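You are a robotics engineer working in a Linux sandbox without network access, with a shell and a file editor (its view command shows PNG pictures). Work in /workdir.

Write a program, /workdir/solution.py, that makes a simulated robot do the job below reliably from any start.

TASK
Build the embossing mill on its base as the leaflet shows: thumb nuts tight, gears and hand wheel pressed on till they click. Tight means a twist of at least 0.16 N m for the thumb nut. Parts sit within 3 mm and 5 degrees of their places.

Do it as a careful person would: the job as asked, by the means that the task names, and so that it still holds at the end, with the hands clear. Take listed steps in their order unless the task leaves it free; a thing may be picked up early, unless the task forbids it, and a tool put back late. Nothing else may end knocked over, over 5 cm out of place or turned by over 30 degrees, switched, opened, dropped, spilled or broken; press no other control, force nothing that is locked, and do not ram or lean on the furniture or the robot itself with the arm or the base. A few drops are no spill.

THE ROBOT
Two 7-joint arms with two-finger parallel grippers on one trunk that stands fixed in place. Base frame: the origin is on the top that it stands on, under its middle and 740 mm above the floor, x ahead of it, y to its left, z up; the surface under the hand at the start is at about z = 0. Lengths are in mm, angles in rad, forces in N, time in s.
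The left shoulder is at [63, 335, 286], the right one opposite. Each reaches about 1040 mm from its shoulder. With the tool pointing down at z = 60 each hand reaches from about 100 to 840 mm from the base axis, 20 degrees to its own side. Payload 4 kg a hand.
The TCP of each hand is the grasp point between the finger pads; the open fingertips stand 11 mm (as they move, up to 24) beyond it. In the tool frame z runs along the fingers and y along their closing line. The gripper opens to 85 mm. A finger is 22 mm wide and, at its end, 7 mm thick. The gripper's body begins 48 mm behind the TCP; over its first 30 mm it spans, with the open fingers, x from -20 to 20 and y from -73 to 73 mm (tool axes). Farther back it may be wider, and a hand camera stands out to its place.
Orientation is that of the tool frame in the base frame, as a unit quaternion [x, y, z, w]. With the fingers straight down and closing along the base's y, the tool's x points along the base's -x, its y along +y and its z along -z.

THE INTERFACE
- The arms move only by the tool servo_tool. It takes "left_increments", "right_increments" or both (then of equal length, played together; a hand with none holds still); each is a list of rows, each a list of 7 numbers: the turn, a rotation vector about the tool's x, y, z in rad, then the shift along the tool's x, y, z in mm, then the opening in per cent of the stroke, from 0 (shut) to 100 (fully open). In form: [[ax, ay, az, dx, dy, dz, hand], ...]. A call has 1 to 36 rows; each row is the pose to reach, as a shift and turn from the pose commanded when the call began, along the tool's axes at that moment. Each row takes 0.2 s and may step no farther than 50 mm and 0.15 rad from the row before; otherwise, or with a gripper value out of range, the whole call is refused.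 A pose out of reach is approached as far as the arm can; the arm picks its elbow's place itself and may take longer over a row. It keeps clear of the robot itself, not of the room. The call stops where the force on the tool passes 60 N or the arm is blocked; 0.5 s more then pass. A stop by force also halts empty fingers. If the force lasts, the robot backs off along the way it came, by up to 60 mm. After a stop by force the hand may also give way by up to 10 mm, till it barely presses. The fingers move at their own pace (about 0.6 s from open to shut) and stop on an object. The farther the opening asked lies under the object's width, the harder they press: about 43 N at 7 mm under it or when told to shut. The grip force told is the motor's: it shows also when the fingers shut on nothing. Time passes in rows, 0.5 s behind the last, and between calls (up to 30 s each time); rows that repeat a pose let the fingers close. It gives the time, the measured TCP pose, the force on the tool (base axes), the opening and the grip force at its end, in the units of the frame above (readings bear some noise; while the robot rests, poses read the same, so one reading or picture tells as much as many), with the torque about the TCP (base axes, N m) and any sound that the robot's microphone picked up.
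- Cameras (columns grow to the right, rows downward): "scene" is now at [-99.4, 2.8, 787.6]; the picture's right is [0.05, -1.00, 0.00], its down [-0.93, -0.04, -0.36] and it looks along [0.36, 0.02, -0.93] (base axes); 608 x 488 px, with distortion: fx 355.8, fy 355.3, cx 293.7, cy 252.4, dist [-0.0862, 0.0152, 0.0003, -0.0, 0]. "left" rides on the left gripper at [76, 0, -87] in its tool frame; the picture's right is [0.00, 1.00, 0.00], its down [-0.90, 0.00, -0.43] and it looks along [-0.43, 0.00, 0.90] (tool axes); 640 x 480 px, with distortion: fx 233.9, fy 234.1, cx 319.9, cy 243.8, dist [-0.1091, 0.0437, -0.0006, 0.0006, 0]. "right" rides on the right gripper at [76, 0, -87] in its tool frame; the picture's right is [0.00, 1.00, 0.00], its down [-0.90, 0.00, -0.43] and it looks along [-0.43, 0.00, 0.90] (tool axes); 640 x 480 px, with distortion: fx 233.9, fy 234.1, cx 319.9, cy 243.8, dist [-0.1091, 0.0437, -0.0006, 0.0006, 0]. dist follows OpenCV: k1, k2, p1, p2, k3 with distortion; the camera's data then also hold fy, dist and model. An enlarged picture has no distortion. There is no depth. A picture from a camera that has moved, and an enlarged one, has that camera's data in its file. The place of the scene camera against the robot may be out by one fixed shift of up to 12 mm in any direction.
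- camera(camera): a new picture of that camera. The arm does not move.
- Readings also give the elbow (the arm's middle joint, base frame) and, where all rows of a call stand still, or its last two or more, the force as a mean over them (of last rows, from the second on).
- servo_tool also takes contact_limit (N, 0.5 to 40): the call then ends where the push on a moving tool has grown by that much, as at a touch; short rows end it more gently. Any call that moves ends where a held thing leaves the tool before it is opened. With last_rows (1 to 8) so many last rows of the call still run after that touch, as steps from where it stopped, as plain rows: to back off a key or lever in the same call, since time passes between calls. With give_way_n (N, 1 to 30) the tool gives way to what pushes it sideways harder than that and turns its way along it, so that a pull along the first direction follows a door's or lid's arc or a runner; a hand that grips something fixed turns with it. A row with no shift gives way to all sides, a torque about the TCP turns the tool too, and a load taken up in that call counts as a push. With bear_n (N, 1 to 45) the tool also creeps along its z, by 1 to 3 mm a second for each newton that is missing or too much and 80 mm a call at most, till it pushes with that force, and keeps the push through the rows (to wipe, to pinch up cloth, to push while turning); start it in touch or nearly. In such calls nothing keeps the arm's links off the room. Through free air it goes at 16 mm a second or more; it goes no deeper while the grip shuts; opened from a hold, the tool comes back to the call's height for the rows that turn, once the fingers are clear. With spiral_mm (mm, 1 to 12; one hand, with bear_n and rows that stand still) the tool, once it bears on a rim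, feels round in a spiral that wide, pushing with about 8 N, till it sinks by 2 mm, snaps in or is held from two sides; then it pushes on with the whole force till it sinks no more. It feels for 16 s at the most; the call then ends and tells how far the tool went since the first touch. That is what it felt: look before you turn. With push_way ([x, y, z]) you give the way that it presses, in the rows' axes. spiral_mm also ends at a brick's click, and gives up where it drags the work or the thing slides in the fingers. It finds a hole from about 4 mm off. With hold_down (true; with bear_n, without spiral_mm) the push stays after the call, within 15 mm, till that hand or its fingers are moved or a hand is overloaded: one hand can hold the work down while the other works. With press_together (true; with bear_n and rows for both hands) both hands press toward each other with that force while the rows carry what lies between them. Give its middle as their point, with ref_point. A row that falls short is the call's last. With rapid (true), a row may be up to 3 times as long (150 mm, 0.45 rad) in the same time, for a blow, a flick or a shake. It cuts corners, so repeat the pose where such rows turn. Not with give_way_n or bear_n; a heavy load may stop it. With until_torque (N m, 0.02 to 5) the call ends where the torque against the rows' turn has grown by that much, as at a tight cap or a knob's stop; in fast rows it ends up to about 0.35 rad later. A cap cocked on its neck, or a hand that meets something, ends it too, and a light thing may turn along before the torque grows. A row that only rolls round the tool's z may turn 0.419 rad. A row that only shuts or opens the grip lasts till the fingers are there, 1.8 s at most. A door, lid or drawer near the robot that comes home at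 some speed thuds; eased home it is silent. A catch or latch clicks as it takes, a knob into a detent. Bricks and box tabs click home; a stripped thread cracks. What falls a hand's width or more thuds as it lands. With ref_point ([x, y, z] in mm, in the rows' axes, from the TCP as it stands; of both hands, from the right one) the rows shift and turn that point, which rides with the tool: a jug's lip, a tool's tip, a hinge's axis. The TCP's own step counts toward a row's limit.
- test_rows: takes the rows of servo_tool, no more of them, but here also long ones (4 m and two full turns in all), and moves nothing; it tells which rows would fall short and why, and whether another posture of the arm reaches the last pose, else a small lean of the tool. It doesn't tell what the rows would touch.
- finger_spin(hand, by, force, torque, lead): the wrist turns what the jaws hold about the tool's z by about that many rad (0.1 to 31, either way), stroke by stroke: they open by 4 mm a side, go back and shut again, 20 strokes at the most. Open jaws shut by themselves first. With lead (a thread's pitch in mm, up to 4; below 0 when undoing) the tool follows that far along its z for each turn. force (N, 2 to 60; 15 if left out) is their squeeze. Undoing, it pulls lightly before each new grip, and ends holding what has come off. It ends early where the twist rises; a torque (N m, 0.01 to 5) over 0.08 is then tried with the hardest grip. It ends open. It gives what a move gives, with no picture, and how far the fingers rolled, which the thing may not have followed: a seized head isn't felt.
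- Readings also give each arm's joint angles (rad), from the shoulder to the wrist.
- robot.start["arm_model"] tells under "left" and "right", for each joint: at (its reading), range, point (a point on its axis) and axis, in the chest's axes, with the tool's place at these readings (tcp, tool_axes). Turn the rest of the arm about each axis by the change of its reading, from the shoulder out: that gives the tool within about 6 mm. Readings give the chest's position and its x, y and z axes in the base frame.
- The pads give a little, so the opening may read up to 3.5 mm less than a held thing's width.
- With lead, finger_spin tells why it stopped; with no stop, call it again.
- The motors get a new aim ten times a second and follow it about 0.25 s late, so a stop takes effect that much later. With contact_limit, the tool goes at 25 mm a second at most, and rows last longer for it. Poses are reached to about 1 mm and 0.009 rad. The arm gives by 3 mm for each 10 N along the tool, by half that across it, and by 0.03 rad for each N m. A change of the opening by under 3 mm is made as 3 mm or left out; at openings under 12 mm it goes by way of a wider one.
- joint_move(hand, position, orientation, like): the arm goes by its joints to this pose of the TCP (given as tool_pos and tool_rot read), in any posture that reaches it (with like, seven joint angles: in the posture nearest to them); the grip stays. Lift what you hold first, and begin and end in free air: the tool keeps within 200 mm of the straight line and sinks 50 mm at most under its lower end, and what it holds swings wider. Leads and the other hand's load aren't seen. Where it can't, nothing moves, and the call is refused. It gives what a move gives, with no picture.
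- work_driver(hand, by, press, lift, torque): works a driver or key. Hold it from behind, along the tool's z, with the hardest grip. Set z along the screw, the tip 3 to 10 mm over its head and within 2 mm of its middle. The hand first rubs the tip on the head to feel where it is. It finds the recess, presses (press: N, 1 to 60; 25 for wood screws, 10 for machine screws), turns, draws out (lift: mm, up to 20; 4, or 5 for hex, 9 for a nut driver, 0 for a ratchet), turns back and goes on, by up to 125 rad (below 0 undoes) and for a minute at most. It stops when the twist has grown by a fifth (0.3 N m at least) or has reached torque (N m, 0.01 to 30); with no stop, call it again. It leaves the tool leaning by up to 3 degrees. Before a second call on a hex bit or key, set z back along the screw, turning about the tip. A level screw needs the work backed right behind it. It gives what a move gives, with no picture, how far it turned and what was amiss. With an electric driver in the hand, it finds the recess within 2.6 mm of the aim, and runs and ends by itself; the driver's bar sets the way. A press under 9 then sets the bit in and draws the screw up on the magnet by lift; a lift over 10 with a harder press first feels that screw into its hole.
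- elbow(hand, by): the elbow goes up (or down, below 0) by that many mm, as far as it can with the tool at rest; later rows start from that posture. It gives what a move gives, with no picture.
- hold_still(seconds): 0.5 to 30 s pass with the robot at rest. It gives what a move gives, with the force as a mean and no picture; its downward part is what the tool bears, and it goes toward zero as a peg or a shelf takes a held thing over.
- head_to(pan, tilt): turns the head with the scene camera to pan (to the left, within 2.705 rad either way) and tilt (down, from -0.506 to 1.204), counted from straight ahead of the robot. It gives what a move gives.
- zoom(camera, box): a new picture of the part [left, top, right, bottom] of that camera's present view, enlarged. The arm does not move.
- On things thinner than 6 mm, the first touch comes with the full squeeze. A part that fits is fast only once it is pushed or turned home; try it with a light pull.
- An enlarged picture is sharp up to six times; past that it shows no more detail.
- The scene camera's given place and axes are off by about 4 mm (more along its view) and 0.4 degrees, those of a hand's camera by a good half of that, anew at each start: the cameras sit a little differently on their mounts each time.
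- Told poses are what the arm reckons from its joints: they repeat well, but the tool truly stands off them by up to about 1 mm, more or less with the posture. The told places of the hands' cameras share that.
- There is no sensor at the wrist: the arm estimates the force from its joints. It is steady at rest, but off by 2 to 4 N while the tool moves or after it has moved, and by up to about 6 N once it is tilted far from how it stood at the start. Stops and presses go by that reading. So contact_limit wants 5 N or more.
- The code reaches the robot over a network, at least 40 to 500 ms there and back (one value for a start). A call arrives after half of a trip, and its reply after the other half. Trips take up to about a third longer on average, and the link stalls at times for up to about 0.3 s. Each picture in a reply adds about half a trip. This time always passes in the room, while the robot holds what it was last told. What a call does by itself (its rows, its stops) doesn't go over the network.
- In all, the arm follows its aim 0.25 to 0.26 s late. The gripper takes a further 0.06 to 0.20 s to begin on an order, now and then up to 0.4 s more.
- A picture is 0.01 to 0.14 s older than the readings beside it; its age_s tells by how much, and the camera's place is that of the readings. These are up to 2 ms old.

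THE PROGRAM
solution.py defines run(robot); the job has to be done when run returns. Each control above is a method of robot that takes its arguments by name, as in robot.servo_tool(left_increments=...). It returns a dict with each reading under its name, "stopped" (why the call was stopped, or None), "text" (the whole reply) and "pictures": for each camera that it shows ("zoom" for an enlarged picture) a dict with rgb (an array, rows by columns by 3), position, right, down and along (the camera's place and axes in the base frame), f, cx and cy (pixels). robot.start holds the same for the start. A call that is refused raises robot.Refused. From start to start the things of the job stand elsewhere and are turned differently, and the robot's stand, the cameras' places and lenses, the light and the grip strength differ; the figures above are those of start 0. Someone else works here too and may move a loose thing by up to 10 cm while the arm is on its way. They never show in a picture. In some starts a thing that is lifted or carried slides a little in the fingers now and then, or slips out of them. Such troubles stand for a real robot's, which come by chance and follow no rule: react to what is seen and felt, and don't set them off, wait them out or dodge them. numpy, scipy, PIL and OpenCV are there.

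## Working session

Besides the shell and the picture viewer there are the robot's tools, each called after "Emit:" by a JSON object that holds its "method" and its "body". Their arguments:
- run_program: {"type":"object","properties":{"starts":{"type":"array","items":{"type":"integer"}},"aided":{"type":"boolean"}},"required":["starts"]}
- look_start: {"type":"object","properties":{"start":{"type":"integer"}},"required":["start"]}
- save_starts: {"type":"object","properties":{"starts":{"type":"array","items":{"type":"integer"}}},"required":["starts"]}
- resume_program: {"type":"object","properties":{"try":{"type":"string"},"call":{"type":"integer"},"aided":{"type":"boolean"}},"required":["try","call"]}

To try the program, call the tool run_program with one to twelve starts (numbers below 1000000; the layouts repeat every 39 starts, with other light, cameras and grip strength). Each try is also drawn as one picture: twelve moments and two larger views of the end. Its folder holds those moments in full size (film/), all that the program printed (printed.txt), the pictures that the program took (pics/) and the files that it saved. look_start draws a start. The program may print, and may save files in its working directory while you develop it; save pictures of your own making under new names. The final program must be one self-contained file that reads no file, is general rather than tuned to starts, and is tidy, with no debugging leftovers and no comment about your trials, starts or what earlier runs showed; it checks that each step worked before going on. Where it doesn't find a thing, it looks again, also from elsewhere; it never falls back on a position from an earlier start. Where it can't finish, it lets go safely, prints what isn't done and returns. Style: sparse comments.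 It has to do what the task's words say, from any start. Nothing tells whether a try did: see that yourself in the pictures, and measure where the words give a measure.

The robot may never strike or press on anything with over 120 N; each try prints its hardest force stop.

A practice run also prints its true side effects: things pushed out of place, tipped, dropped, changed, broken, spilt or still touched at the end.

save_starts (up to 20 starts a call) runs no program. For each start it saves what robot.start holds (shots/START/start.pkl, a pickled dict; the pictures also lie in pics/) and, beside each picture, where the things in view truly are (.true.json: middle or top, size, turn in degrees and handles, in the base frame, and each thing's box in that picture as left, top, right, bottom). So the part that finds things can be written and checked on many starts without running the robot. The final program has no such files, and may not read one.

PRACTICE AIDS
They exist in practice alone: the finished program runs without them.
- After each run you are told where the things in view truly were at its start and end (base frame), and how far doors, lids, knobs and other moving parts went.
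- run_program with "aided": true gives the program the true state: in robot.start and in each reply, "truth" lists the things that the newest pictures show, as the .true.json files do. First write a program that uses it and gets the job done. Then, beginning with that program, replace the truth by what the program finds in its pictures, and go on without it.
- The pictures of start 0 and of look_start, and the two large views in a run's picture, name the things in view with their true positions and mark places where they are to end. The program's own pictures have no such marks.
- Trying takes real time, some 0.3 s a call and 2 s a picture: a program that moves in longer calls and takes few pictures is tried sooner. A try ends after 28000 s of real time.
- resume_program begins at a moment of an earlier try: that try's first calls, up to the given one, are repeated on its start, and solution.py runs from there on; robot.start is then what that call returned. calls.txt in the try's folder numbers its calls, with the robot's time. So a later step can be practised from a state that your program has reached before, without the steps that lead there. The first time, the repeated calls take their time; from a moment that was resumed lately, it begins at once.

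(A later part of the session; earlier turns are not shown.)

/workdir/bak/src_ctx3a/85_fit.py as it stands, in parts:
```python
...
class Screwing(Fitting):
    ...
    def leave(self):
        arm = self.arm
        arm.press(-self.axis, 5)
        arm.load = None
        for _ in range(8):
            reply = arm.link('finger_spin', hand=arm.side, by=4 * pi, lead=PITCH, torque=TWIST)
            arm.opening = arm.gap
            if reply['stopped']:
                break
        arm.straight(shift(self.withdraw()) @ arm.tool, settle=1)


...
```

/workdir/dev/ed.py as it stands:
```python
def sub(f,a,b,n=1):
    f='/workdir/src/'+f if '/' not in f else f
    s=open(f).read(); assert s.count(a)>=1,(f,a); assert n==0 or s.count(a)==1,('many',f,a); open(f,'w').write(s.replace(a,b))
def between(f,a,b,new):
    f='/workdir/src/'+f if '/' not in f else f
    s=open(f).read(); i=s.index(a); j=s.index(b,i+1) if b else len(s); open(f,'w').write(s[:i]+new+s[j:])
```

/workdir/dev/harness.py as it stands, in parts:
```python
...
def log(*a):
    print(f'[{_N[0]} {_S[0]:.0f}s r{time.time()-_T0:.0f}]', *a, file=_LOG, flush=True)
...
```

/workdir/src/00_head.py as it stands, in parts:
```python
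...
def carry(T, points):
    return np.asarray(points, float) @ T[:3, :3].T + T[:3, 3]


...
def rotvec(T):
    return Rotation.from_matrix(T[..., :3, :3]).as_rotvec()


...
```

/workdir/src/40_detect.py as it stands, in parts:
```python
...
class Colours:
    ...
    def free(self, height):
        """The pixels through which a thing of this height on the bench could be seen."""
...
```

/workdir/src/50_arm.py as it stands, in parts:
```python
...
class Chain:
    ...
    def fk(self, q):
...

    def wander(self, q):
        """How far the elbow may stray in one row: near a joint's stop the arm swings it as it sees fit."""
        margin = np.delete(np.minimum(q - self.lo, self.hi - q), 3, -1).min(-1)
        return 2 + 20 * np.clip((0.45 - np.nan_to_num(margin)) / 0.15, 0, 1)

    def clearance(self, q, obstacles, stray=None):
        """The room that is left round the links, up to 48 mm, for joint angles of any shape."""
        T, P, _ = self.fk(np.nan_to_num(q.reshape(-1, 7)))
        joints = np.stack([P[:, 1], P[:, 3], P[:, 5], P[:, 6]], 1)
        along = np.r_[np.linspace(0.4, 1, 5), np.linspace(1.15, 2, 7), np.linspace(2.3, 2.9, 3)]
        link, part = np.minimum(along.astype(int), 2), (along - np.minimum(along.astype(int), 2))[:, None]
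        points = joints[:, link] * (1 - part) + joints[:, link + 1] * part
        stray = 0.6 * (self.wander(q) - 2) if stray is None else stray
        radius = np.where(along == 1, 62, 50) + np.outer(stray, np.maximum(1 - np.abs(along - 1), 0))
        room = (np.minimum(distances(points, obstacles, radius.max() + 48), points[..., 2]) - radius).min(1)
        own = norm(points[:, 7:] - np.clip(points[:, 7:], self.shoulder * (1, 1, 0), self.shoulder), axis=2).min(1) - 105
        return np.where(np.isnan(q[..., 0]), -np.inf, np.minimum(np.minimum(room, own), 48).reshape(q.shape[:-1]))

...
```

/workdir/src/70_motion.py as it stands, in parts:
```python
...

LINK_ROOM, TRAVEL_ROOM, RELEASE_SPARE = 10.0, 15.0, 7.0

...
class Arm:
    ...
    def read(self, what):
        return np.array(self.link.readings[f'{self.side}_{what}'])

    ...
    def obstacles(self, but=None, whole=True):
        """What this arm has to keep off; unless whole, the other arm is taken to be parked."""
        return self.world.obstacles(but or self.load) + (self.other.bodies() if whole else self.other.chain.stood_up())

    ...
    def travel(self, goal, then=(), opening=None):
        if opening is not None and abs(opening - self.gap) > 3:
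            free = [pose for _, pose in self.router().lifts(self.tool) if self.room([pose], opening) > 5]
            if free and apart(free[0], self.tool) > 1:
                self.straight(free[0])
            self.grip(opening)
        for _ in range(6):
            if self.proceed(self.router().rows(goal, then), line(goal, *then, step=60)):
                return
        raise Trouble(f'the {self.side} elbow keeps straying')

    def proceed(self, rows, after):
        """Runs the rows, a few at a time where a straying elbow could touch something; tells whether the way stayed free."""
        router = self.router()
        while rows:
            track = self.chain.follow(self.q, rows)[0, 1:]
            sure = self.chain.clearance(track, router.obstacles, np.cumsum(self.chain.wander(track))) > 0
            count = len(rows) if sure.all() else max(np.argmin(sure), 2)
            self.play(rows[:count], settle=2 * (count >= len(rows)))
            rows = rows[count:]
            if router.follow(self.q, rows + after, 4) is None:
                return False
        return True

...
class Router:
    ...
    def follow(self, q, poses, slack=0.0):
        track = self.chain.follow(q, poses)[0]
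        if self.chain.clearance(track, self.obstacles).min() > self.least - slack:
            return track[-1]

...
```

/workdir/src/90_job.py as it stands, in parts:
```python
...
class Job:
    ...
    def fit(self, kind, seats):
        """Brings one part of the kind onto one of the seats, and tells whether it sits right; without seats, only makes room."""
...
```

```bash
cd /workdir && dev/l 035_start95 355 400 230; sed -n 140,270p src/85_fit.py
```

```text
355 sv left 3 {'bear_n': 9, 'push_way': ([ 0.01, -0. , 1. ]), 'spiral_mm': 3} [328.1, -57.9, 162.5] gap 25.3 F [-0.6, -1.3, 5.6]  
355 pressed 8.1 moment [-0.02 -0.02 0.06]
356 sv left 2 {'cl': 6} [328.0, -57.9, 162.5] gap 25.3 F [0.1, -3.9, -0.7]  STOP stopped in row 2 (left hand): CONTACT
356 advance (True, (1.5, 11.0, 3, 6), 'part', ([-0.12, 0.56, 5.99, -0.59, -0.24, 0.56])) (52.0s)
357 sv left 3 {'bear_n': 5, 'push_way': ([-0., 0., 1.])} [328.0, -57.9, 162.5] gap 25.3 F [0.7, -4.2, 6.2]  
357 pressed 0.0 moment [0.18 0.09 0.08]
358 finger_spin left 0 {'by': 12.566370614359172, 'lead': 1.25, 'torque': 0.24} [328.1, -59.0, 159.6] gap 38.1 F [0.0, -1.5, 0.2]  
359 finger_spin left 0 {'by': 12.566370614359172, 'lead': 1.25, 'torque': 0.24} [328.3, -59.6, 156.4] gap 38.1 F [-0.6, -1.3, -0.3]  
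360 finger_spin left 0 {'by': 12.566370614359172, 'lead': 1.25, 'torque': 0.24} [328.4, -60.0, 154.2] gap 38.1 F [0.2, -1.6, 1.4]  STOP the twist at the wrist rose to the torque asked for 
361 finger_spin left 0 {'by': 1.5707963267948966, 'lead': 1.25, 'torque': 0.24} [328.6, -59.9, 154.0] gap 38.1 F [-1.2, -3.5, 0.7]  STOP the twist at the wrist rose to the torque asked for 
362 sv left 2 {} [328.2, -60.2, 191.1] gap 38.1 F [0.2, -1.2, -0.6]  
363 offset ('thumb nut', 0.87, ([ 0.37, -0.6 , -0.71, -0.11, 0.87, -0. ])) (1.2s)
363 RESULT True
363 CKPT p16 call 363
363 ===== 17 thumb nut
363 choose ('thumb nut', 'left', 4.84, 'grasp', ([ 9.72, 2.6 , 30.34, 164.92, 21.71, -55.17]), 'tilt', 37, 'open', 41.6, 'rel', 0.0, ([-30., -70., 128.])) (3.7s)
364 sv left 1 {'cl': 40} [328.2, -60.2, 190.7] gap 41.9 F [0.3, -1.3, -0.6]  
365 sv left 35 {} [146.8, -339.2, 114.2] gap 41.9 F [1.0, -2.3, -1.7]  
366 update 4 [('thumb nut', 135.0, -343.7, 8.7, 0, 'r0t0', 1.7)]
366 choose ('thumb nut', 'left', 3.48, 'grasp', ([ 9.93, 2.66, 30.62, 164.91, 21.71, -55.19]), 'tilt', 37, 'open', 41.6, 'rel', 0.0, ([-30., -70., 128.])) (1.8s)
367 sv left 2 {} [145.9, -339.9, 98.8] gap 41.9 F [-1.4, -5.0, -0.1]  
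368 sv left 3 {'cl': 20} [145.8, -339.7, 98.3] gap 41.9 F [-1.5, -5.2, -0.4]  
368 PRINT the left arm fell short: None; trying again
369 sv left 1 {'cl': 40} [145.9, -339.7, 98.3] gap 41.9 F [-1.4, -5.2, -0.2]  
370 sv left 2 {'cl': 20} [146.3, -339.8, 101.8] gap 41.9 F [-0.2, -4.3, 0.1]  
371 sv left 2 {} [151.6, -325.6, 149.6] gap 41.9 F [1.2, -2.3, -1.7]  
372 sv left 1 {'cl': 40} [151.8, -326.5, 149.2] gap 85.1 F [0.2, -2.2, -0.9]  
373 sv left 5 {} [196.2, -320.1, 227.8] gap 85.1 F [1.4, -1.0, 0.8]  
374 update 4 [('thumb nut', 135.6, -343.1, 8.9, 0, 'r0t0', 1.63), ('yellow gear', 283.8, -361.6, 6.3, 19, 'r0t0', 1.63)]
376 sv left 3 {} [242.1, -320.3, 227.2] gap 85.1 F [0.4, -3.4, -0.6]  
378 sv left 4 {} [173.1, -281.3, 227.6] gap 85.1 F [-1.5, -1.3, -0.9]  
380 sv left 3 {} [218.5, -280.8, 228.1] gap 85.1 F [-0.8, -4.2, 0.4]  
381 trace thumb nut 4 [(135.4, -343.4, 8.8, 'r0t0', 1.64)] (6s)
381 choose ('thumb nut', 'right', 5.22, 'grasp', ([ 8.71, 2.33, 29.48, 159.81, 21.04, -66.25]), 'tilt', 45, 'open', 41.6, 'rel', 0.0, ([-30., -70., 128.])) (3.1s)
382 sv left 25 {} [525.9, 329.4, 793.3] gap 85.1 F [3.2, -1.9, 3.2]  
383 sv right 1 {'cl': 40} [526.7, -327.5, 794.2] gap 41.3 F [-2.8, 0.5, 2.9]  
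384 sv right 23 {} [146.2, -336.7, 129.3] gap 41.3 F [1.1, 0.2, -0.8]  
385 sv right 2 {'cl': 20} [146.6, -336.5, 129.6] gap 41.3 F [0.9, 0.4, -0.8]  
385 PRINT the right arm fell short: None; trying another way
385 choose ('thumb nut', 'right', 4.68, 'grasp', ([ 8.71, -2.33, 29.49, -159.81, 21.04, 66.25]), 'tilt', 45, 'open', 41.6, 'rel', 0.0, ([-30., -70., 128.])) (1.9s)
386 sv right 9 {} [143.7, -346.1, 114.9] gap 41.3 F [0.7, 1.4, -0.8]  
387 update 4 [('thumb nut', 137.9, -343.7, 8.6, 0, 'r0t0', 1.61)]
387 choose ('thumb nut', 'right', 3.47, 'grasp', ([ 8.93, -2.39, 29.72, -159.82, 21.04, 66.22]), 'tilt', 45, 'open', 41.6, 'rel', 0.0, ([-30., -70., 128.])) (1.1s)
388 sv right 2 {} [146.6, -345.9, 49.0] gap 41.3 F [1.2, 0.6, -0.1]  
389 sv right 1 {'cl': 9} [147.1, -346.2, 29.2] gap 41.3 F [0.8, 0.9, 0.1]  
390 sv right 1 {'cl': 40} [146.9, -346.2, 28.8] gap 25.3 F [0.5, 0.9, 0.2]  
391 sight_load 0.92 moved [-1.04 -1.12 -0.66] [-0.05 0.01 0.04] at [ 7.04 -1.1 20.57]
392 sv right 13 {} [277.1, -62.5, 191.5] gap 25.3 F [0.7, -0.1, -1.2]  
393 sight_load 0.93 moved [ 0.19 0.13 -0.05] [-0.04 -0.04 0.04] at [ 7.23 -0.98 20.52]
394 sight_seat (([ 1.36, -0.53, -0.33, -0.08, 0.01, 0.1 ]), 'part', ([ 0.05, 0.36, 35.15, 0.03, -0.17, -0.36])) (1.6s)
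395 sv right 3 {} [276.3, -62.9, 177.4] gap 25.3 F [0.4, 0.8, -1.4]  
396 sv right 7 {'cl': 6} [278.1, -62.6, 164.2] gap 25.3 F [0.8, 0.8, -0.6]  STOP stopped in row 7 (right hand): CONTACT
396 advance (True, (1.5, 11.0, 3, 6), 'part', ([ 0.85, 0.32, 7.93, 0.14, 0.29, -0.25])) (3.3s)
397 sv right 1 {'cl': 40} [278.1, -62.7, 164.2] gap 32.3 F [0.6, 0.7, -0.9]  
398 sv right 2 {} [278.0, -62.5, 190.7] gap 32.3 F [0.9, -0.1, -1.7]  
399 offset ('thumb nut', 0.81, ([ 0.63, 0.31, 8.04, 0.12, -0.31, 0. ])) (1.0s)
399 PRINT SQUARE [ 8.73 -3.41 28.62 -159.75 20.97 66.11]
400 sv right 1 {'cl': 40} [278.1, -62.5, 190.5] gap 37.1 F [0.9, -0.1, -1.7]  
        self.arm.press(-self.axis, 10)

    def home(self):
        """Whether the part was felt or is seen on its seat."""
        return abs(self.felt) < 2.3 or (not 0 < self.felt < 8 and self.seen_within(2.8))

    def stays(self):
        """Whether a part that is not found to be home had better be left as it is, like one that the posts run through."""
        return bool(self.kind.shape.cuts)

    def finish(self):
        self.arm.let_go(self.withdraw())
        if self.home():
            return True
        for push in itertools.islice(self.pushes(), 4):
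            with excused():
                self.push(*push)
            if self.home():
                return True
        return False

    def run(self):
        try:
            self.insert()
        except Slipped:
            if not self.landed():
                raise
        self.thing.seat = self.seat
        self.thing.pose = self.world.mill @ self.seat @ self.plan.twin
        self.arm.load = None
        if self.finish():
            return True
        if self.stays():
            return False
        self.thing.seat = None
        raise Trouble(f'the {self.kind.name} is not on its seat')


class Screwing(Fitting):
    tight = False

    def enter(self):
        """A nut that is on its post stops where the thread begins."""
        return self.advance(1.5, THREAD + 3, 3, 6) and self.height > THREAD / 2

    @property
    def square(self):
        """Whether the fingers hold the nut so that they can spin it."""
        grasp = inv(self.arm.held)
        tips = carry(grasp, fingertip(self.arm.gap) * Z)
        return self.arm.gap > self.plan.grasp.width - 4 and grasp[2, 2] < -0.9993 and norm(tips[:2]) < 3 and 3 < tips[2] < 11

    def take_square(self):
        width, found = self.plan.grasp.width, []
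        grasp = Grasp(0, shift(0, 0, NUT.bare + fingertip(width)) @ upright(0), width)
        for arm in (self.arm, self.arm.other):
            planner = Planner(arm, self.thing)
            cost, _, twin, _ = planner.placing(grasp, planner.places(grasp, [self.plan.seat], NUT.twins, 0), NUT.entry, 0)
            found.append((cost + 2 * arm.parked, arm, twin))
        cost, arm, twin = min(found, key=lambda f: f[0])
        if cost == np.inf:
            raise Trouble('no hand can spin the nut')
        self.arm, self.plan, arm.held = arm, self.plan._replace(grasp=grasp, twin=twin), inv(grasp.pose)
        arm.other.park()
        arm.travel(self.tool_at(NUT.entry + HOVER), [self.tool_at(0)], width + 12)
        self.sight_seat()
        arm.straight(self.tool_at(NUT.entry + HOVER), self.tool_at(THREAD), contact_limit=9)
        arm.grip(width - 11)

    def spin(self, by):
        """Turns the nut on; tells whether it met the twist."""
        reply = self.arm.link('finger_spin', hand=self.arm.side, by=by, lead=PITCH, torque=TWIST)
        self.arm.opening = self.arm.gap
        return 'twist' in str(reply['stopped'])

    def screw(self):
        self.arm.press(-self.axis, 5)
        self.tight = any(self.spin(4 * pi) and self.spin(pi / 2) for _ in range(7))
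        self.arm.straight(shift(self.withdraw()) @ self.arm.tool, settle=1)

    def home(self):
        return self.tight and super().home()

    def stays(self):
        return self.tight or self.seen_within(THREAD + 4)

    def finish(self):
        if self.square:
            self.screw()
        else:
            self.arm.let_go(self.withdraw())
        for _ in range(3):
            if self.home():
                return True
            if not self.stays():
                break
            with excused():
                self.take_square()
                self.screw()
        return self.home()


class Clicking(Fitting):
    """The grip only slides the part on; the fingertips then push on its face till it clicks."""

    def __init__(self, plan, seat):
        super().__init__(plan, seat)
        self.clicks = self.arm.link.clicks

    def enter(self):
        return self.advance(0, 5, 4, 8)

    def home(self):
        return self.arm.link.clicks > self.clicks

    def stays(self):
        return self.felt > -4

    def bear(self):
        for force in (24, 35, 45):
            if not self.home():
                self.arm.press(-self.axis, force)
        if not self.home():
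            self.arm.straight(shift(self.axis * -3) @ self.arm.tool, step=0.5, settle=2, contact_limit=10)


FITTINGS = {NUT: Screwing, YELLOW_GEAR: Clicking, BLUE_GEAR: Clicking, WHEEL: Clicking}
```

```bash
cd /workdir && cat dev/ed.py dev/build.sh dev/steps.py dev/hook.py; cat dev/exp.py | head -30; cat dev/dry.py
```

```text
def sub(f,a,b,n=1):
    f='/workdir/src/'+f if '/' not in f else f
    s=open(f).read(); assert s.count(a)>=1,(f,a); assert n==0 or s.count(a)==1,('many',f,a); open(f,'w').write(s.replace(a,b))
def between(f,a,b,new):
    f='/workdir/src/'+f if '/' not in f else f
    s=open(f).read(); i=s.index(a); j=s.index(b,i+1) if b else len(s); open(f,'w').write(s[:i]+new+s[j:])
#!/bin/bash
cd /workdir
if [ -z "$1" ]; then cat src/*.py > solution.py; else cat src/*.py dev/harness.py dev/main_$1.py > solution.py; fi
python3 -m py_compile solution.py && wc -l solution.py
# practice only: lets go of the part at a random point of some carries, to exercise the recovery
_play = Arm.play; _RNG = np.random.default_rng(int(time.time() * 1000) % 2**31 + os.getpid())
def _play2(arm, poses, opening=None, settle=0, **o):
    cfg = _CMD.get('cfg', {}); poses = list(poses)
    if arm.load is not None and settle == 2 and not o and len(poses) > 3 and _CMD['drops'] < 1 and _CMD['step'] in cfg.get('dropsteps', range(21)) and _RNG.random() < cfg.get('drop', 0):
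        _CMD['drops'] += 1
        k = 1 + int(_RNG.random() ** cfg.get('early', 1.5) * min(len(poses) - 2, 30)); steps = [inv(arm.tool) @ T for T in poses[:k + 2]]
        rows = [np.r_[rotvec(T), T[:3, 3], min(arm.gap + 14, 85) / 0.85 if i >= k else max(arm.opening, 0) / 0.85] for i, T in enumerate(steps)]
        arm.link('servo_tool', **{f'{arm.side}_increments': rows + rows[-1:] * 2})
        log('PRINT', f'DROP {k}/{len(poses)}', carry(inv(arm.world.mill) @ arm.tool @ arm.held, arm.load.kind.shape.mid).round())
        return _play(arm, [], contact_limit=40)
    return _play(arm, poses, opening, settle, **o)
Arm.play = _play2
job = Job(_ROBOT[0]); W = job.world; W.mill = job.find_base()
close = job.overview(carry(W.mill, BASE.shape.corners * 1.3), False); W.face_triangle([close]); W.find_room(job.overview(furnished=False))
L, R = job.arms; R.park(); rng = np.random.default_rng(os.getpid()); data = []; t0 = time.time()
W.room.append((block(3000, 3000, (-100, 130)), np.eye(4)))
while time.time() - t0 < 330:
    r = L.router(); r.least = min(30, r.chain.clearance(L.q, r.obstacles) - 2)
    for _ in range(3000):
        q = np.clip(L.q + rng.normal(0, 0.7, 7), L.chain.lo + 0.08, L.chain.hi - 0.08)
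        if rng.random() < 0.3: q[5] = np.sign(q[5]) * 1.95
        if rng.random() < 0.2: q[3] = 2.42
        if abs(q[1]) > 1.4 or q[3] < 0.6: continue
        leg = r.leg(L.tool, L.q, q)
        if leg and len(leg) < 30 and r.follow(L.q, leg) is not None: break
    else: break
    n = rng.choice([2, 4, 8])
    for i in range(0, len(leg), n):
        q0, T0, s0 = L.q, L.tool, L.link.readings['time_s']
        if L.router().follow(L.q, leg[i:i + n]) is None: break
        L.play(leg[i:i + n], settle=1, rapid=False); data.append((q0, T0, leg[i:i + n], L.q, L.tool, L.link.readings['time_s'] - s0, L.link.readings['text']))
    pickle.dump((L.chain.__dict__, data), open('data.pkl', 'wb'))
# kinematic dry run of the whole job on a layout
exec(open('/workdir/dev/feas.py').read().split("if __name__")[0])
import io, random
VERB='-v' in sys.argv
if not VERB: _LOG=io.StringIO()
_pp=print
def print(*a,**k):
    if 'trying' in str(a[0]) and 'file' not in k: NOTES.append(str(a[0]).split(';')[0][4:])
    else: _pp(*a,**k)
NOTES=[]
class Fake:
    class Refused(Exception): pass
    def __init__(s,job): s.job=job; s.rows=0; s.notes=[]; s.width=None
    def out(s,arm,q,gap=None,stopped=None):
        T=arm.chain.fk(q)[0][0]; r={f'{arm.side}_joint angles':q.tolist(),f'{arm.side}_tool_pos':T[:3,3].round(2).tolist(),f'{arm.side}_tool_rot':Rotation.from_matrix(T[:3,:3]).as_quat().tolist(),'stopped':stopped,'text':'','time_s':s.rows*0.2}
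        if gap is not None: r[f'{arm.side}_finger_gap']=round(gap,1)
        return r
    def servo_tool(s,left_increments=None,right_increments=None,**o):
        arm=s.job.arms[left_increments is None]; rows=np.array(left_increments or right_increments); q=arm.q[None]; T0=arm.tool; stopped=None; track=[]
        for r in rows:
            G=T0@frame(Rotation.from_rotvec(r[:3]).as_matrix(),r[3:6]); A=arm.chain.fk(q)[0][0]
            for t in (0.5,1):
                q,miss=arm.chain.reach(q,between(A,G,t))
            if (q>arm.chain.hi).any() or (q<arm.chain.lo).any() or miss[0]>3: stopped='limit'; q=np.clip(q,arm.chain.lo,arm.chain.hi); s.notes.append('LIMIT'); break
            track.append(q[0]); s.rows+=1
        s.rows+=3
        if track:
            c=arm.chain.clearance(np.array(track),arm.obstacles()).min()
            if c<3: s.notes.append(f'link{c:.0f}')
        gap=rows[-1,6]*0.85
        if s.width and gap<s.width-3 and (arm.load is not None or len(rows)==1): gap=s.width
        return s.out(arm,q[0],gap,stopped)
    def joint_move(s,hand,position,orientation,like):
        arm=s.job.arms[hand=='right']; s.notes.append('JM'); return s.out(arm,np.array(like))
    def finger_spin(s,hand,**k):
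        arm=s.job.arms[hand=='right']; return s.out(arm,arm.q,38,'twist')
    def elbow(s,hand,by):
        arm=s.job.arms[hand=='right']; q=arm.q[None]; T=arm.tool; s.rows+=8; s.notes.append('e')
        for _ in range(60):
            _,P,A=arm.chain.fk(q); J=np.c_[np.cross(A[0],T[:3,3]-P[0])/300,A[0]].T; n=np.linalg.svd(J)[2][-1]*0.04
            c=[arm.chain.reach(q+k*n,T)[0] for k in (1,-1)]; z=[arm.chain.fk(x)[1][0,3,2] for x in c]; k=int(np.argmax(z))
            if z[k]<P[0,3,2]+0.05 or arm.chain.margin(c[k])[0]<0: break
            q=c[k]
        return s.out(arm,q[0])
Arm.look=lambda *a,**k:None
LOST=[]
_fo=World.forget
def _fo2(w,t):
    if t in w.things: LOST.append(t)
    _fo(w,t)
World.forget=_fo2
def _insp(self,arm,place,radius=120,stray=None):
    w=self.world; old=[t for t in w.loose+LOST if norm((t.middle-place)[:2])<radius]; self.fresh=[copy.copy(t) for t in old]
    LOST[:]=[t for t in LOST if t not in old]; w.things=[t for t in w.things if t not in old]+self.fresh
    for t in self.fresh: t.score=1.5; t.pose=shift(0,0,(t.kind.rests[t.kind.rest_of(t.pose)]@np.r_[t.kind.shape.mid,1])[2]-t.middle[2])@t.pose
    return self.fresh
Arm.look_round=lambda *a:[]
def _srch(self,kind,last,count=1):
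    for a in self.arms: a.park()
    self.world.things+=LOST; LOST.clear(); NOTES.append('search')
Job.search=_srch
def FINDPUSH(s):
    p=next(s.pushes(),None)
    if p is None: NOTES.append("NOPUSH")
    elif angle(p[2],s.arm.tool)>0.05: NOTES.append("otherpush"); s.arm.travel(p[1],[p[2]],p[0])
Fitting.home=lambda s:True; Fitting.seen_within=lambda s,h:True; Clicking.home=lambda s:(FINDPUSH(s),True)[1]
Job.inspect=_insp; Arm.sight_load=lambda s:0.8; Fitting.sight_seat=lambda s:None; Fitting.offset=lambda s:(0.8,np.eye(4))
exec(open('/workdir/dev/dry_patch.py').read())
_ch=Job.choose
def _ch2(self,*a):
    r=_ch(self,*a); self.link.robot.width=r[0] and r[0].grasp.width; self.lastplan=r; return r
Job.choose=_ch2
def dry(s,prep=None):
    N0=_N[0]; LOST.clear(); job=fake(s); w=job.world; f=job.link.robot=Fake(job); out=[]; T0=time.time()
    for t in w.things: t.score=1.3
    for a in job.arms: a.parked=False
    try:
        for arm in reversed(job.arms): job.use(arm); n=len(list(job.circle(arm,0))); out.append(f'c{n}')
        job.arms[0].park()
    except Trouble as e: out.append(f'**prep {e}**')
    out+=f.notes; f.notes=[]
    if prep: prep(job)
    t0=time.time(); job.set_down=lambda p:(out.append('EARLY '+p.thing.kind.name),Job.set_down(job,p)); job.make_way(); out.append(f'way{time.time()-t0:.0f}s')
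    for kind,seats in STEPS:
        for _ in seats:
            t0=time.time(); r0=f.rows; n=[0]; sd=job.set_down
            def sd2(p): n[0]+=1; Job.set_down(job,p)
            job.set_down=sd2
            try:
                job.fit(kind,job.open_seats(seats)); p=job.lastplan[0]; tilt=np.degrees(np.arccos(np.clip(-(p.seat@p.twin@p.grasp.pose)[2,2],-1,1)))
                out.append(f'{kind.name.split()[0][:4]}:{p.arm.side[0]}'+(f't{tilt:.0f}' if tilt>1 else '')+(f'r{p.release:.0f}' if p.release else '')+'+'*n[0])
            except (Trouble,Hopeless) as e:
                w.things+=LOST; LOST.clear(); th=[t for t in w.loose if t.kind is kind][0]; out.append(f'**{kind.name}{"(made)"*hasattr(th,"made")} {th.middle[:2].round()} {e}**')
                if VERB: traceback.print_exc()
                th.seat=job.open_seats(seats)[0]; th.pose=w.mill@th.seat
                for a in job.arms: a.load=None
            f.notes+=NOTES; NOTES.clear()
            if f.notes: out[-1]+='['+','.join(f.notes)+']'; f.notes=[]
            if time.time()-t0>8: out[-1]+=f'({time.time()-t0:.0f}s)'
    print(s,f'{time.time()-T0:.0f}s {f.rows*0.2:.0f}sim {_N[0]-N0}calls',' '.join(out),flush=True)
if __name__=='__main__':
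    for s in [int(a) for a in sys.argv[1:] if a[0]!='-']: dry(s)cat: dev/steps.py: No such file or directory
```

```bash
cd /workdir && cat > /tmp/e.py <<'E'
exec(open('/workdir/dev/ed.py').read())
between('50_arm.py','    def wander(self, q):','    def clearance(','''    def wander(self, q):
        """How far the elbow may be off its forecast: near a joint's stop the arm swings it as it sees fit."""
        margin = np.delete(np.minimum(q - self.lo, self.hi - q), 3, -1).min(-1)
        return 12 * np.clip((0.45 - np.nan_to_num(margin)) / 0.15, 0, 1)

''')
sub('50_arm.py',"stray = 0.6 * (self.wander(q) - 2) if stray is None else stray","stray = self.wander(q) if stray is None else stray")
sub('70_motion.py',"LINK_ROOM, TRAVEL_ROOM, RELEASE_SPARE = 10.0, 15.0, 7.0","LINK_ROOM, TRAVEL_ROOM, RELEASE_SPARE, ELBOW_DRIFT = 10.0, 15.0, 7.0, 25.0")
sub('70_motion.py','''        """Runs the rows, a few at a time where a straying elbow could touch something; tells whether the way stayed free."""''','''        """Runs the rows, so few at a time that an elbow that takes another way touches nothing; tells whether the way stayed free."""''')
sub('70_motion.py',"np.cumsum(self.chain.wander(track))) > 0","ELBOW_DRIFT * np.arange(1, len(rows) + 1)) > 0")
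sub('70_motion.py','''        for _ in range(6):
            if self.proceed(''','''        for _ in range(8):
            if self.chain.clearance(self.q, self.obstacles()) < 0:
                self.link('elbow', hand=self.side, by=80)
            if self.proceed(''')
E
python3 /tmp/e.py
cat > dev/hook.py <<'E'
# practice only: lets go of the part at a random point of some carries, to exercise the recovery
_proceed = Arm.proceed; _play = Arm.play; _RNG = np.random.default_rng(int(time.time() * 1000) % 2**31 + os.getpid())
def _proceed2(arm, poses, after):
    cfg = _CMD.get('cfg', {})
    if arm.load is not None and len(poses) > 3 and _CMD['drops'] < 1 and _CMD['step'] in cfg.get('dropsteps', range(21)) and _RNG.random() < cfg.get('drop', 0):
        _CMD['drops'] += 1
        k = 1 + int(_RNG.random() ** cfg.get('early', 1.5) * (len(poses) - 3))
        if not _proceed(arm, poses[:k], poses[k:] + after): return False
        steps = [inv(arm.tool) @ T for T in poses[k:k + 2]]
        rows = [np.r_[rotvec(T), T[:3, 3], min(arm.gap + 14, 85) / 0.85] for T in steps]
        arm.link('servo_tool', **{f'{arm.side}_increments': rows + rows[-1:] * 2})
        log('PRINT', f'DROP {k}/{len(poses)}', carry(inv(arm.world.mill) @ arm.tool @ arm.held, arm.load.kind.shape.mid).round())
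        return _play(arm, [], contact_limit=40)
    r = _proceed(arm, poses, after)
    if not r: log('PRINT', 'REPLAN', round(float(arm.chain.clearance(arm.q, arm.obstacles()))))
    return r
Arm.proceed = _proceed2
def _play2(arm, poses, *a, **o):
    poses = list(poses); q = arm.chain.follow(arm.q, poses)[0, -1] if len(poses) > 1 else None
    r = _play(arm, poses, *a, **o)
    if q is not None and r:
        off = norm(np.subtract(*arm.chain.fk(np.nan_to_num([q, arm.q]))[1][:, 3])); c = float(arm.chain.clearance(arm.q, arm.obstacles(), 0))
        if off > 25 or c < 5: log('PRINT' if c < 5 else '', 'ELBOW', f'off {off:.0f} in {len(poses)} rows, clear {c:.0f}', arm.q)
    return r
Arm.play = _play2
E
cat dev/main_steps.py dev/main_exp.py; OMP_NUM_THREADS=1 timeout 500 python3 dev/dry.py 6 3
```

```text
def run(robot):
    _ROBOT[0] = robot
    cfg = eval(open('/workdir/dev/cfg.txt').read())
    try:
        if cfg.get('from'): job = restore('/workdir/runs/' + cfg['from'] + '.ck')
        else:
            job = Job(robot); job.prepare(); save(job, 'prepared')
            log('mill', pv(job.world.mill), 'bench', job.world.bench.ravel(), 'corr', [pv(c.correction) for c in (job.arms[0].camera, job.arms[1].camera, job.head)])
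        if not cfg.get('from'): log('===== 0 way'); _CMD.update(cfg=cfg, step=0, drops=0); job.make_way(); save(job, 'p0')
        n = 0
        for kind, seats in STEPS:
            for k in range(len(seats)):
                n += 1
                if n > cfg.get('upto', 20): return
                if n in cfg.get('skip', ()) or len(job.open_seats(seats)) < len(seats) - k: continue
                log('=====', n, kind.name); _CMD.update(cap=_N[0] + cfg.get('cap', 220), tcap=min(time.time() + cfg.get('tcap', 1500), _T0 + cfg.get('total', 7200)), step=n, cfg=cfg, drops=0)
                log('RESULT', job.fit(kind, job.open_seats(seats))); save(job, f'p{n}')
        job.clear_hands(); log('DONE'); _print('DONE', _T0, time.time())
    except Exception:
        log(traceback.format_exc()); _print('EXC', traceback.format_exc()[-150:], _T0, time.time())
def run(robot):
    _ROBOT[0] = robot
    try:
        exec(open('/workdir/dev/exp.py').read(), globals())
    except Exception:
        log(traceback.format_exc()); _print('EXC')
6 103s 526sim 348calls c4 c4 way1s feed:r feed:l side:l side:l plai:lt10r22 whit:l whit:l+(11s) patt:lt10 blac:lr10 blac:rr10 pres:r pres:r top:r thum:r thum:r thum:r(9s) thum:rt29(9s) yell:rt90(10s) blue:rt74+(35s) hand:rt73
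3 44s 475sim 337calls c4 c4 way1s feed:l feed:lt10 side:l side:lt53r7 plai:lr21 whit:r whit:rt20 patt:r blac:rr10 blac:lr10 pres:l pres:l top:r thum:r thum:rt10 thum:rt10 thum:rt10 yell:rt81 blue:rt80 hand:rt76
```

```bash
cd /workdir && echo "dict(drop=0, cap=900, tcap=3000, total=8400, **{'from':'035_start84/p17'})" > dev/cfg.txt && dev/build.sh steps && grep "CKPT p17" runs/035_start84/log.txt
```

```text
2409 solution.py
[330 1297s r2476] CKPT p17 call 330
```

Emit:
{"method": "resume_program", "body": {"try": "035_start84", "call": 330}}

```text
start 84: the program ran to its end; ended at 1572 s after 157 calls; force stops 0; side effects: none; picture: runs/036_start84/film.png
truly, at the start (base frame, mm): side cheek middle [166.0, -199.0, 20.0], turned 118.0 degrees; side cheek middle [610.0, 119.0, 20.0], turned 175.0 degrees; white bearing middle [95.0, -34.0, 20.0], turned -13.0 degrees; white bearing middle [205.0, -2.0, 20.0], turned 71.0 degrees; black bearing middle [158.0, 146.0, 9.0], turned -160.0 degrees; black bearing middle [433.0, 76.0, 9.0], turned -70.0 degrees; pressure pad middle [523.0, 112.0, 4.0], turned 27.0 degrees; pressure pad middle [327.0, 16.0, 4.0], turned -5.0 degrees; feed table middle [510.0, -21.0, 28.0], turned -88.0 degrees; feed table middle [553.0, 247.0, 28.0], turned -162.0 degrees; plain roller middle [437.0, -204.0, 22.0], turned -175.0 degrees; patterned roller middle [509.0, -195.0, 22.0], turned -177.0 degrees; top bridge middle [496.0, -603.0, 16.0], turned 2.0 degrees; thumb nut middle [465.0, -406.0, 9.0], turned -117.0 degrees; thumb nut middle [316.0, -464.0, 9.0], turned 79.0 degrees; thumb nut middle [448.0, -354.0, 9.0], turned -138.0 degrees
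truly, at the end (base frame, mm): side cheek middle [298.0, -119.0, 34.0], turned 90.0 degrees; side cheek middle [298.0, -260.0, 34.0], turned 90.0 degrees; white bearing middle [299.0, -259.0, 74.0], turned -90.0 degrees; white bearing middle [299.0, -119.0, 74.0], turned 90.0 degrees; black bearing middle [298.0, -260.0, 103.0], turned 90.0 degrees; black bearing middle [299.0, -119.0, 103.0], turned -90.0 degrees; pressure pad middle [298.0, -120.0, 115.0], turned 90.0 degrees; pressure pad middle [298.0, -259.0, 115.0], turned -90.0 degrees; feed table middle [248.0, -189.0, 42.0], turned -90.0 degrees; feed table middle [348.0, -190.0, 42.0], turned 90.0 degrees; plain roller middle [298.0, -203.0, 54.0], turned -3.0 degrees; patterned roller middle [298.0, -194.0, 93.0], turned -179.0 degrees; top bridge middle [298.0, -191.0, 135.0], turned 90.0 degrees; thumb nut middle [328.0, -260.0, 137.0], turned -115.0 degrees; thumb nut middle [268.0, -120.0, 137.0], turned 80.0 degrees; thumb nut middle [328.0, -120.0, 137.0], turned -135.0 degrees
DONE 1798935723.545067 1798937933.2122006
```

```bash
cd /workdir; dev/l 036_start84 0 9999 200 | grep -v "^[0-9]* sv .*{} " | head -120
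```

```text
330 ===== 18 yellow gear
330 PRINT SEARCH
340 update 1 [('blue gear', 190.4, -285.8, 6.0, 12, 'r0t0', 1.71)]
341 sv left 1 {'cl': 40} [526.3, 330.7, 791.0] gap 85.2 F [1.4, -1.9, 1.6]  
345 update 1 [('blue gear', 190.6, -286.7, 6.0, 12, 'r0t0', 1.74)]
352 trace yellow gear 4 [] (2s)
360 update 3 [('blue gear', 189.6, -285.7, 6.1, 12, 'r0t0', 1.79), ('hand wheel', 80.5, -517.2, 20.1, -28, 'r0t0', 1.63), ('yellow gear', 174.8, -526.9, 6.0, 4, 'r0t0', 1.55)]
367 trace yellow gear 4 [(174.9, -527.1, 6.4, 'r0t0', 1.62)] (5s)
367 choose ('yellow gear', 'right', 5.18, 'grasp', ([ 1.74, -3.01, 25.68, -151.12, 87.25, 13.24]), 'tilt', 10, 'open', 56.4, 'rel', 0.0, ([ 0., -83., 94.])) (2.0s)
372 sv right 1 {'cl': 40} [525.0, -328.3, 794.2] gap 56.4 F [2.0, 1.8, 0.3]  
376 update 3 [('yellow gear', 176.7, -525.3, 8.1, 20, 'r0t0', 1.63), ('hand wheel', 81.9, -514.9, 20.5, -62, 'r0t0', 1.4)]
376 choose ('yellow gear', 'right', 3.37, 'grasp', ([ 1.65, -2.85, 25.57, -151.36, 87.39, 12.64]), 'tilt', 10, 'open', 56.4, 'rel', 0.0, ([ 0., -83., 94.])) (1.4s)
378 sv right 1 {'cl': 9} [179.2, -527.1, 27.7] gap 56.4 F [3.9, -1.3, 0.0]  
379 sv right 1 {'cl': 40} [179.4, -527.2, 27.9] gap 38.4 F [3.1, -0.5, 0.2]  
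380 sight_load 0.97 moved [ 0.39 -0.58 1.27] [0.18 0.48 0.07] at [ 0.33 -0.47 21.12]
385 sight_load 0.94 moved [-0.16 0.75 0.45] [ 0.07 -0.04 0.01] at [ 0.18 0.27 21.57]
386 sight_seat (([ 0.88, -0.13, -0.71, -0. , -0.02, -0.01]), 'part', ([-0.86, -0.55, 29.76, -0.15, 0.42, 0.05])) (1.0s)
388 sv right 6 {'cl': 8} [300.5, -300.1, 96.4] gap 38.4 F [-0.1, 0.2, -0.3]  
388 advance (True, (0, 5, 4, 8), 'part', ([-0.03, -0.26, 0.41, 0.33, -0.22, -0.23])) (17.6s)
389 sv right 1 {'cl': 40} [300.5, -300.1, 96.8] gap 45.2 F [0.5, 1.0, -0.8]  
392 sv right 1 {'cl': 40} [294.3, -319.7, 89.2] gap 16.4 F [0.9, 0.1, 0.1]  
393 sv right 2 {'cl': 7} [294.3, -312.1, 89.3] gap 16.4 F [0.9, 1.8, -1.8]  
394 sv right 3 {'bear_n': 24, 'push_way': ([ 0.17, -0. , 0.99])} [294.0, -306.3, 89.4] gap 17.6 F [-2.1, -19.5, 3.7]  HEARD snap
394 pressed 5.8 moment [ 0.37 -0.15 -0.22]
395 sv right 2 {'cl': 20} [294.4, -311.1, 89.6] gap 16.4 F [-0.3, 3.1, -0.6]  
396 sv right 2 {'cl': 20} [293.7, -319.9, 90.1] gap 16.4 F [1.0, 2.7, -0.5]  
396 push ('felt', -4.1) (33.0s)
396 RESULT True
396 CKPT p18 call 396
396 ===== 19 blue gear
396 choose ('blue gear', 'left', 4.25, 'grasp', ([ -3. , -5.2 , 24.09, -155.88, -90. , -0.01]), 'tilt', 0, 'open', 56.4, 'rel', 0.0, 'RELOCATE') (10.9s)
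400 sv left 1 {'cl': 40} [524.7, 328.5, 795.1] gap 56.4 F [0.8, -2.6, -0.9]  
405 update 2 [('blue gear', 189.8, -285.5, 6.4, 12, 'r0t0', 1.83)]
405 choose ('blue gear', 'left', 2.47, 'grasp', ([ -3. , -5.2 , 24.08, -155.88, -89.99, -0.03]), 'tilt', 0, 'open', 56.4, 'rel', 0.0, 'RELOCATE') (10.5s)
407 sv left 1 {'cl': 9} [188.0, -290.8, 25.1] gap 56.4 F [-2.0, 1.8, 1.3]  
408 sv left 1 {'cl': 40} [187.9, -290.7, 25.1] gap 39.2 F [-2.1, 2.1, 1.5]  
409 sight_load 0.95 moved [ 0.02 -0.39 -0.23] [-0.07 0.1 -0.18] at [ 5.96 -0.49 17.85]
414 sight_load 0.94 moved [ 0.09 -0.32 -0.33] [0.01 0.07 0.09] at [ 6.05 -0.81 17.52]
416 sv left 6 {'cl': 6} [275.0, 68.8, 25.2] gap 39.2 F [-0.3, 1.2, -1.3]  STOP stopped in row 6 (left hand): CONTACT
417 sv left 1 {'cl': 40} [275.1, 68.8, 25.1] gap 46.0 F [-0.2, 1.0, -1.6]  
418 choose ('blue gear', 'right', 5.47, 'grasp', ([ 0.67, 0.67, 26.46, 157.36, 65.18, -27.31]), 'tilt', 20, 'open', 56.4, 'rel', 0.0, ([ 0., -83., 54.])) (5.1s)
422 sv right 1 {'cl': 40} [524.5, -328.7, 795.0] gap 56.4 F [1.5, 0.4, -1.5]  
426 update 2 [('blue gear', 274.8, 75.9, 6.2, 12, 'r0t0', 1.82)]
426 choose ('blue gear', 'right', 3.69, 'grasp', ([ 0.53, 0.92, 26.48, 145.59, 84.05, -25.64]), 'tilt', 20, 'open', 56.4, 'rel', 0.0, ([ 0., -83., 54.])) (2.5s)
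428 sv right 1 {'cl': 9} [275.7, 76.3, 26.7] gap 56.4 F [1.9, 0.3, 0.8]  
429 sv right 1 {'cl': 40} [275.7, 76.2, 26.8] gap 38.0 F [1.9, 0.3, 1.0]  
430 sight_load 0.93 moved [ 0.8 -0.33 -1.03] [-0.24 -0.17 0.1 ] at [ 6.74 -0.43 18.6 ]
435 ELBOW off 51 in 7 rows, clear 48 [-0.59 1.07 0.64 2.16 -0.87 1.71 -2.15]
437 sight_load 0.91 moved [-1.34 -0.08 1.22] [-0.03 0.06 0.03] at [ 5.4 -0.51 19.82]
438 sight_seat (([ 0.71, 0.34, -0.93, -0.02, -0.1 , 0. ]), 'part', ([-0.1 , -2.25, 48.01, 0.15, 0.13, 0.18])) (1.1s)
440 sv right 10 {'cl': 8} [297.5, -298.2, 56.3] gap 38.0 F [1.6, -0.8, -3.7]  
440 advance (True, (0, 5, 4, 8), 'part', ([-0.05, 0.06, -0.47, -0.37, -0.1 , -0.17])) (29.6s)
441 sv right 1 {'cl': 40} [297.6, -298.3, 56.4] gap 44.8 F [1.4, -0.7, -1.8]  
444 sv right 1 {'cl': 40} [298.7, -337.5, 52.5] gap 16.0 F [0.3, 0.7, -0.3]  
445 sv right 6 {'cl': 7} [299.6, -313.4, 53.1] gap 16.0 F [0.9, 0.3, -2.0]  
446 sv right 3 {'bear_n': 24, 'push_way': ([0.35, 0.01, 0.94])} [300.0, -307.7, 53.6] gap 16.0 F [-1.7, -20.5, 2.9]  HEARD snap
446 pressed 5.7 moment [ 0.8 -0.24 0.17]
447 sv right 2 {'cl': 20} [299.2, -329.4, 52.6] gap 16.0 F [1.1, 1.9, -1.6]  
448 sv right 2 {'cl': 20} [299.9, -337.9, 53.5] gap 16.0 F [0.3, 1.3, -0.1]  
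448 push ('felt', -3.3) (27.1s)
448 RESULT True
448 CKPT p19 call 448
448 ===== 20 hand wheel
448 choose ('hand wheel', 'right', 4.49, 'grasp', ([ 4.09, -2.36, 23.99, -166.5 , 44.61, 29.35]), 'tilt', 20, 'open', 72, 'rel', 0.0, ([ 0., -95., 54.])) (1.4s)
450 sv right 1 {'cl': 40} [299.5, -337.9, 89.8] gap 72.8 F [1.1, 0.1, -3.4]  
455 update 1 [('hand wheel', 82.2, -515.4, 20.2, -14, 'r0t0', 1.69)]
455 choose ('hand wheel', 'right', 3.03, 'grasp', ([ 1.22, -4.55, 23.98, -131.92, 101.22, 23.21]), 'tilt', 20, 'open', 72, 'rel', 0.0, ([ 0., -95., 54.])) (1.2s)
457 sv right 1 {'cl': 9} [82.4, -520.1, 24.4] gap 72.8 F [1.0, -1.0, -0.1]  
458 sv right 1 {'cl': 40} [82.1, -520.8, 25.1] gap 56.0 F [1.0, -1.0, -0.1]  
459 sight_load 0.83 moved [-0.33 -0.12 0.59] [ 0.67 -0.41 2.31] at [-3.44 0.03 5.95]
464 sight_load 0.82 moved [ 0.54 -0.44 0.36] [-1.03 -0. -2.95] at [-2.9 -0.4 6.32]
465 sight_seat (([ 0.43, 0.33, -0.84, -0.02, -0.07, -0.01]), 'part', ([-1.25, 0.29, 36.12, -0.11, 0.31, 3.58])) (1.0s)
467 sv right 7 {'cl': 8} [296.1, -309.4, 58.2] gap 56.0 F [1.5, -2.0, -0.1]  
467 advance (True, (0, 5, 4, 8), 'part', ([ 0.1 , -0.89, 0.15, -0.31, -0.04, -0.25])) (10.3s)
468 sv right 1 {'cl': 40} [296.3, -309.3, 58.4] gap 62.8 F [1.7, -0.4, 0.3]  
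471 sv right 1 {'cl': 40} [303.6, -365.6, 51.9] gap 0.0 F [-1.5, 1.1, -2.1]  
472 sv right 8 {'cl': 7} [302.4, -330.6, 51.6] gap 0.0 F [0.6, -0.9, -1.2]  
473 sv right 3 {'bear_n': 24, 'push_way': ([0.34, 0. , 0.94])} [303.1, -326.1, 51.7] gap 0.0 F [-2.1, -21.1, 3.4]  
473 pressed 4.5 moment [ 0.69 -0.26 0.05]
474 sv right 3 {'bear_n': 35, 'push_way': ([0.34, 0. , 0.94])} [303.0, -325.9, 51.8] gap 0.0 F [-1.2, -33.7, 5.7]  
474 pressed 0.2 moment [ 0.77 -0.23 0.06]
475 sv right 3 {'bear_n': 45, 'push_way': ([0.35, 0. , 0.94])} [303.0, -325.8, 51.9] gap 0.0 F [-2.0, -46.4, 8.0]  
475 pressed 0.1 moment [ 0.81 -0.23 0.09]
476 sv right 8 {'cl': 10} [303.0, -325.7, 51.9] gap 0.0 F [-3.8, -50.3, 8.7]  
477 sv right 2 {'cl': 20} [302.6, -340.8, 51.6] gap 0.0 F [2.5, 3.4, -2.0]  
478 sv right 2 {'cl': 20} [302.6, -365.8, 51.5] gap 0.0 F [1.5, 3.4, 0.0]  
478 push ('felt', -3.2) (102.7s)
480 sv right 1 {'cl': 40} [301.8, -366.7, 47.5] gap 0.0 F [0.3, 2.2, 1.2]  
481 sv right 8 {'cl': 7} [301.8, -329.9, 47.7] gap 0.0 F [-0.3, -0.1, -1.4]  
482 sv right 3 {'bear_n': 24, 'push_way': ([ 0.34, -0. , 0.94])} [302.0, -325.4, 48.1] gap 0.0 F [0.0, -18.6, 3.1]  HEARD snap
482 pressed 4.5 moment [ 0.44 -0.24 -0.06]
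483 sv right 2 {'cl': 20} [301.6, -356.6, 47.7] gap 0.0 F [0.8, 2.3, -2.9]  
484 sv right 2 {'cl': 20} [302.1, -366.1, 47.9] gap 0.0 F [2.1, 2.5, -2.6]  
484 push ('felt', -3.5) (29.5s)
484 RESULT True
484 CKPT p20 call 484
487 DONE
```

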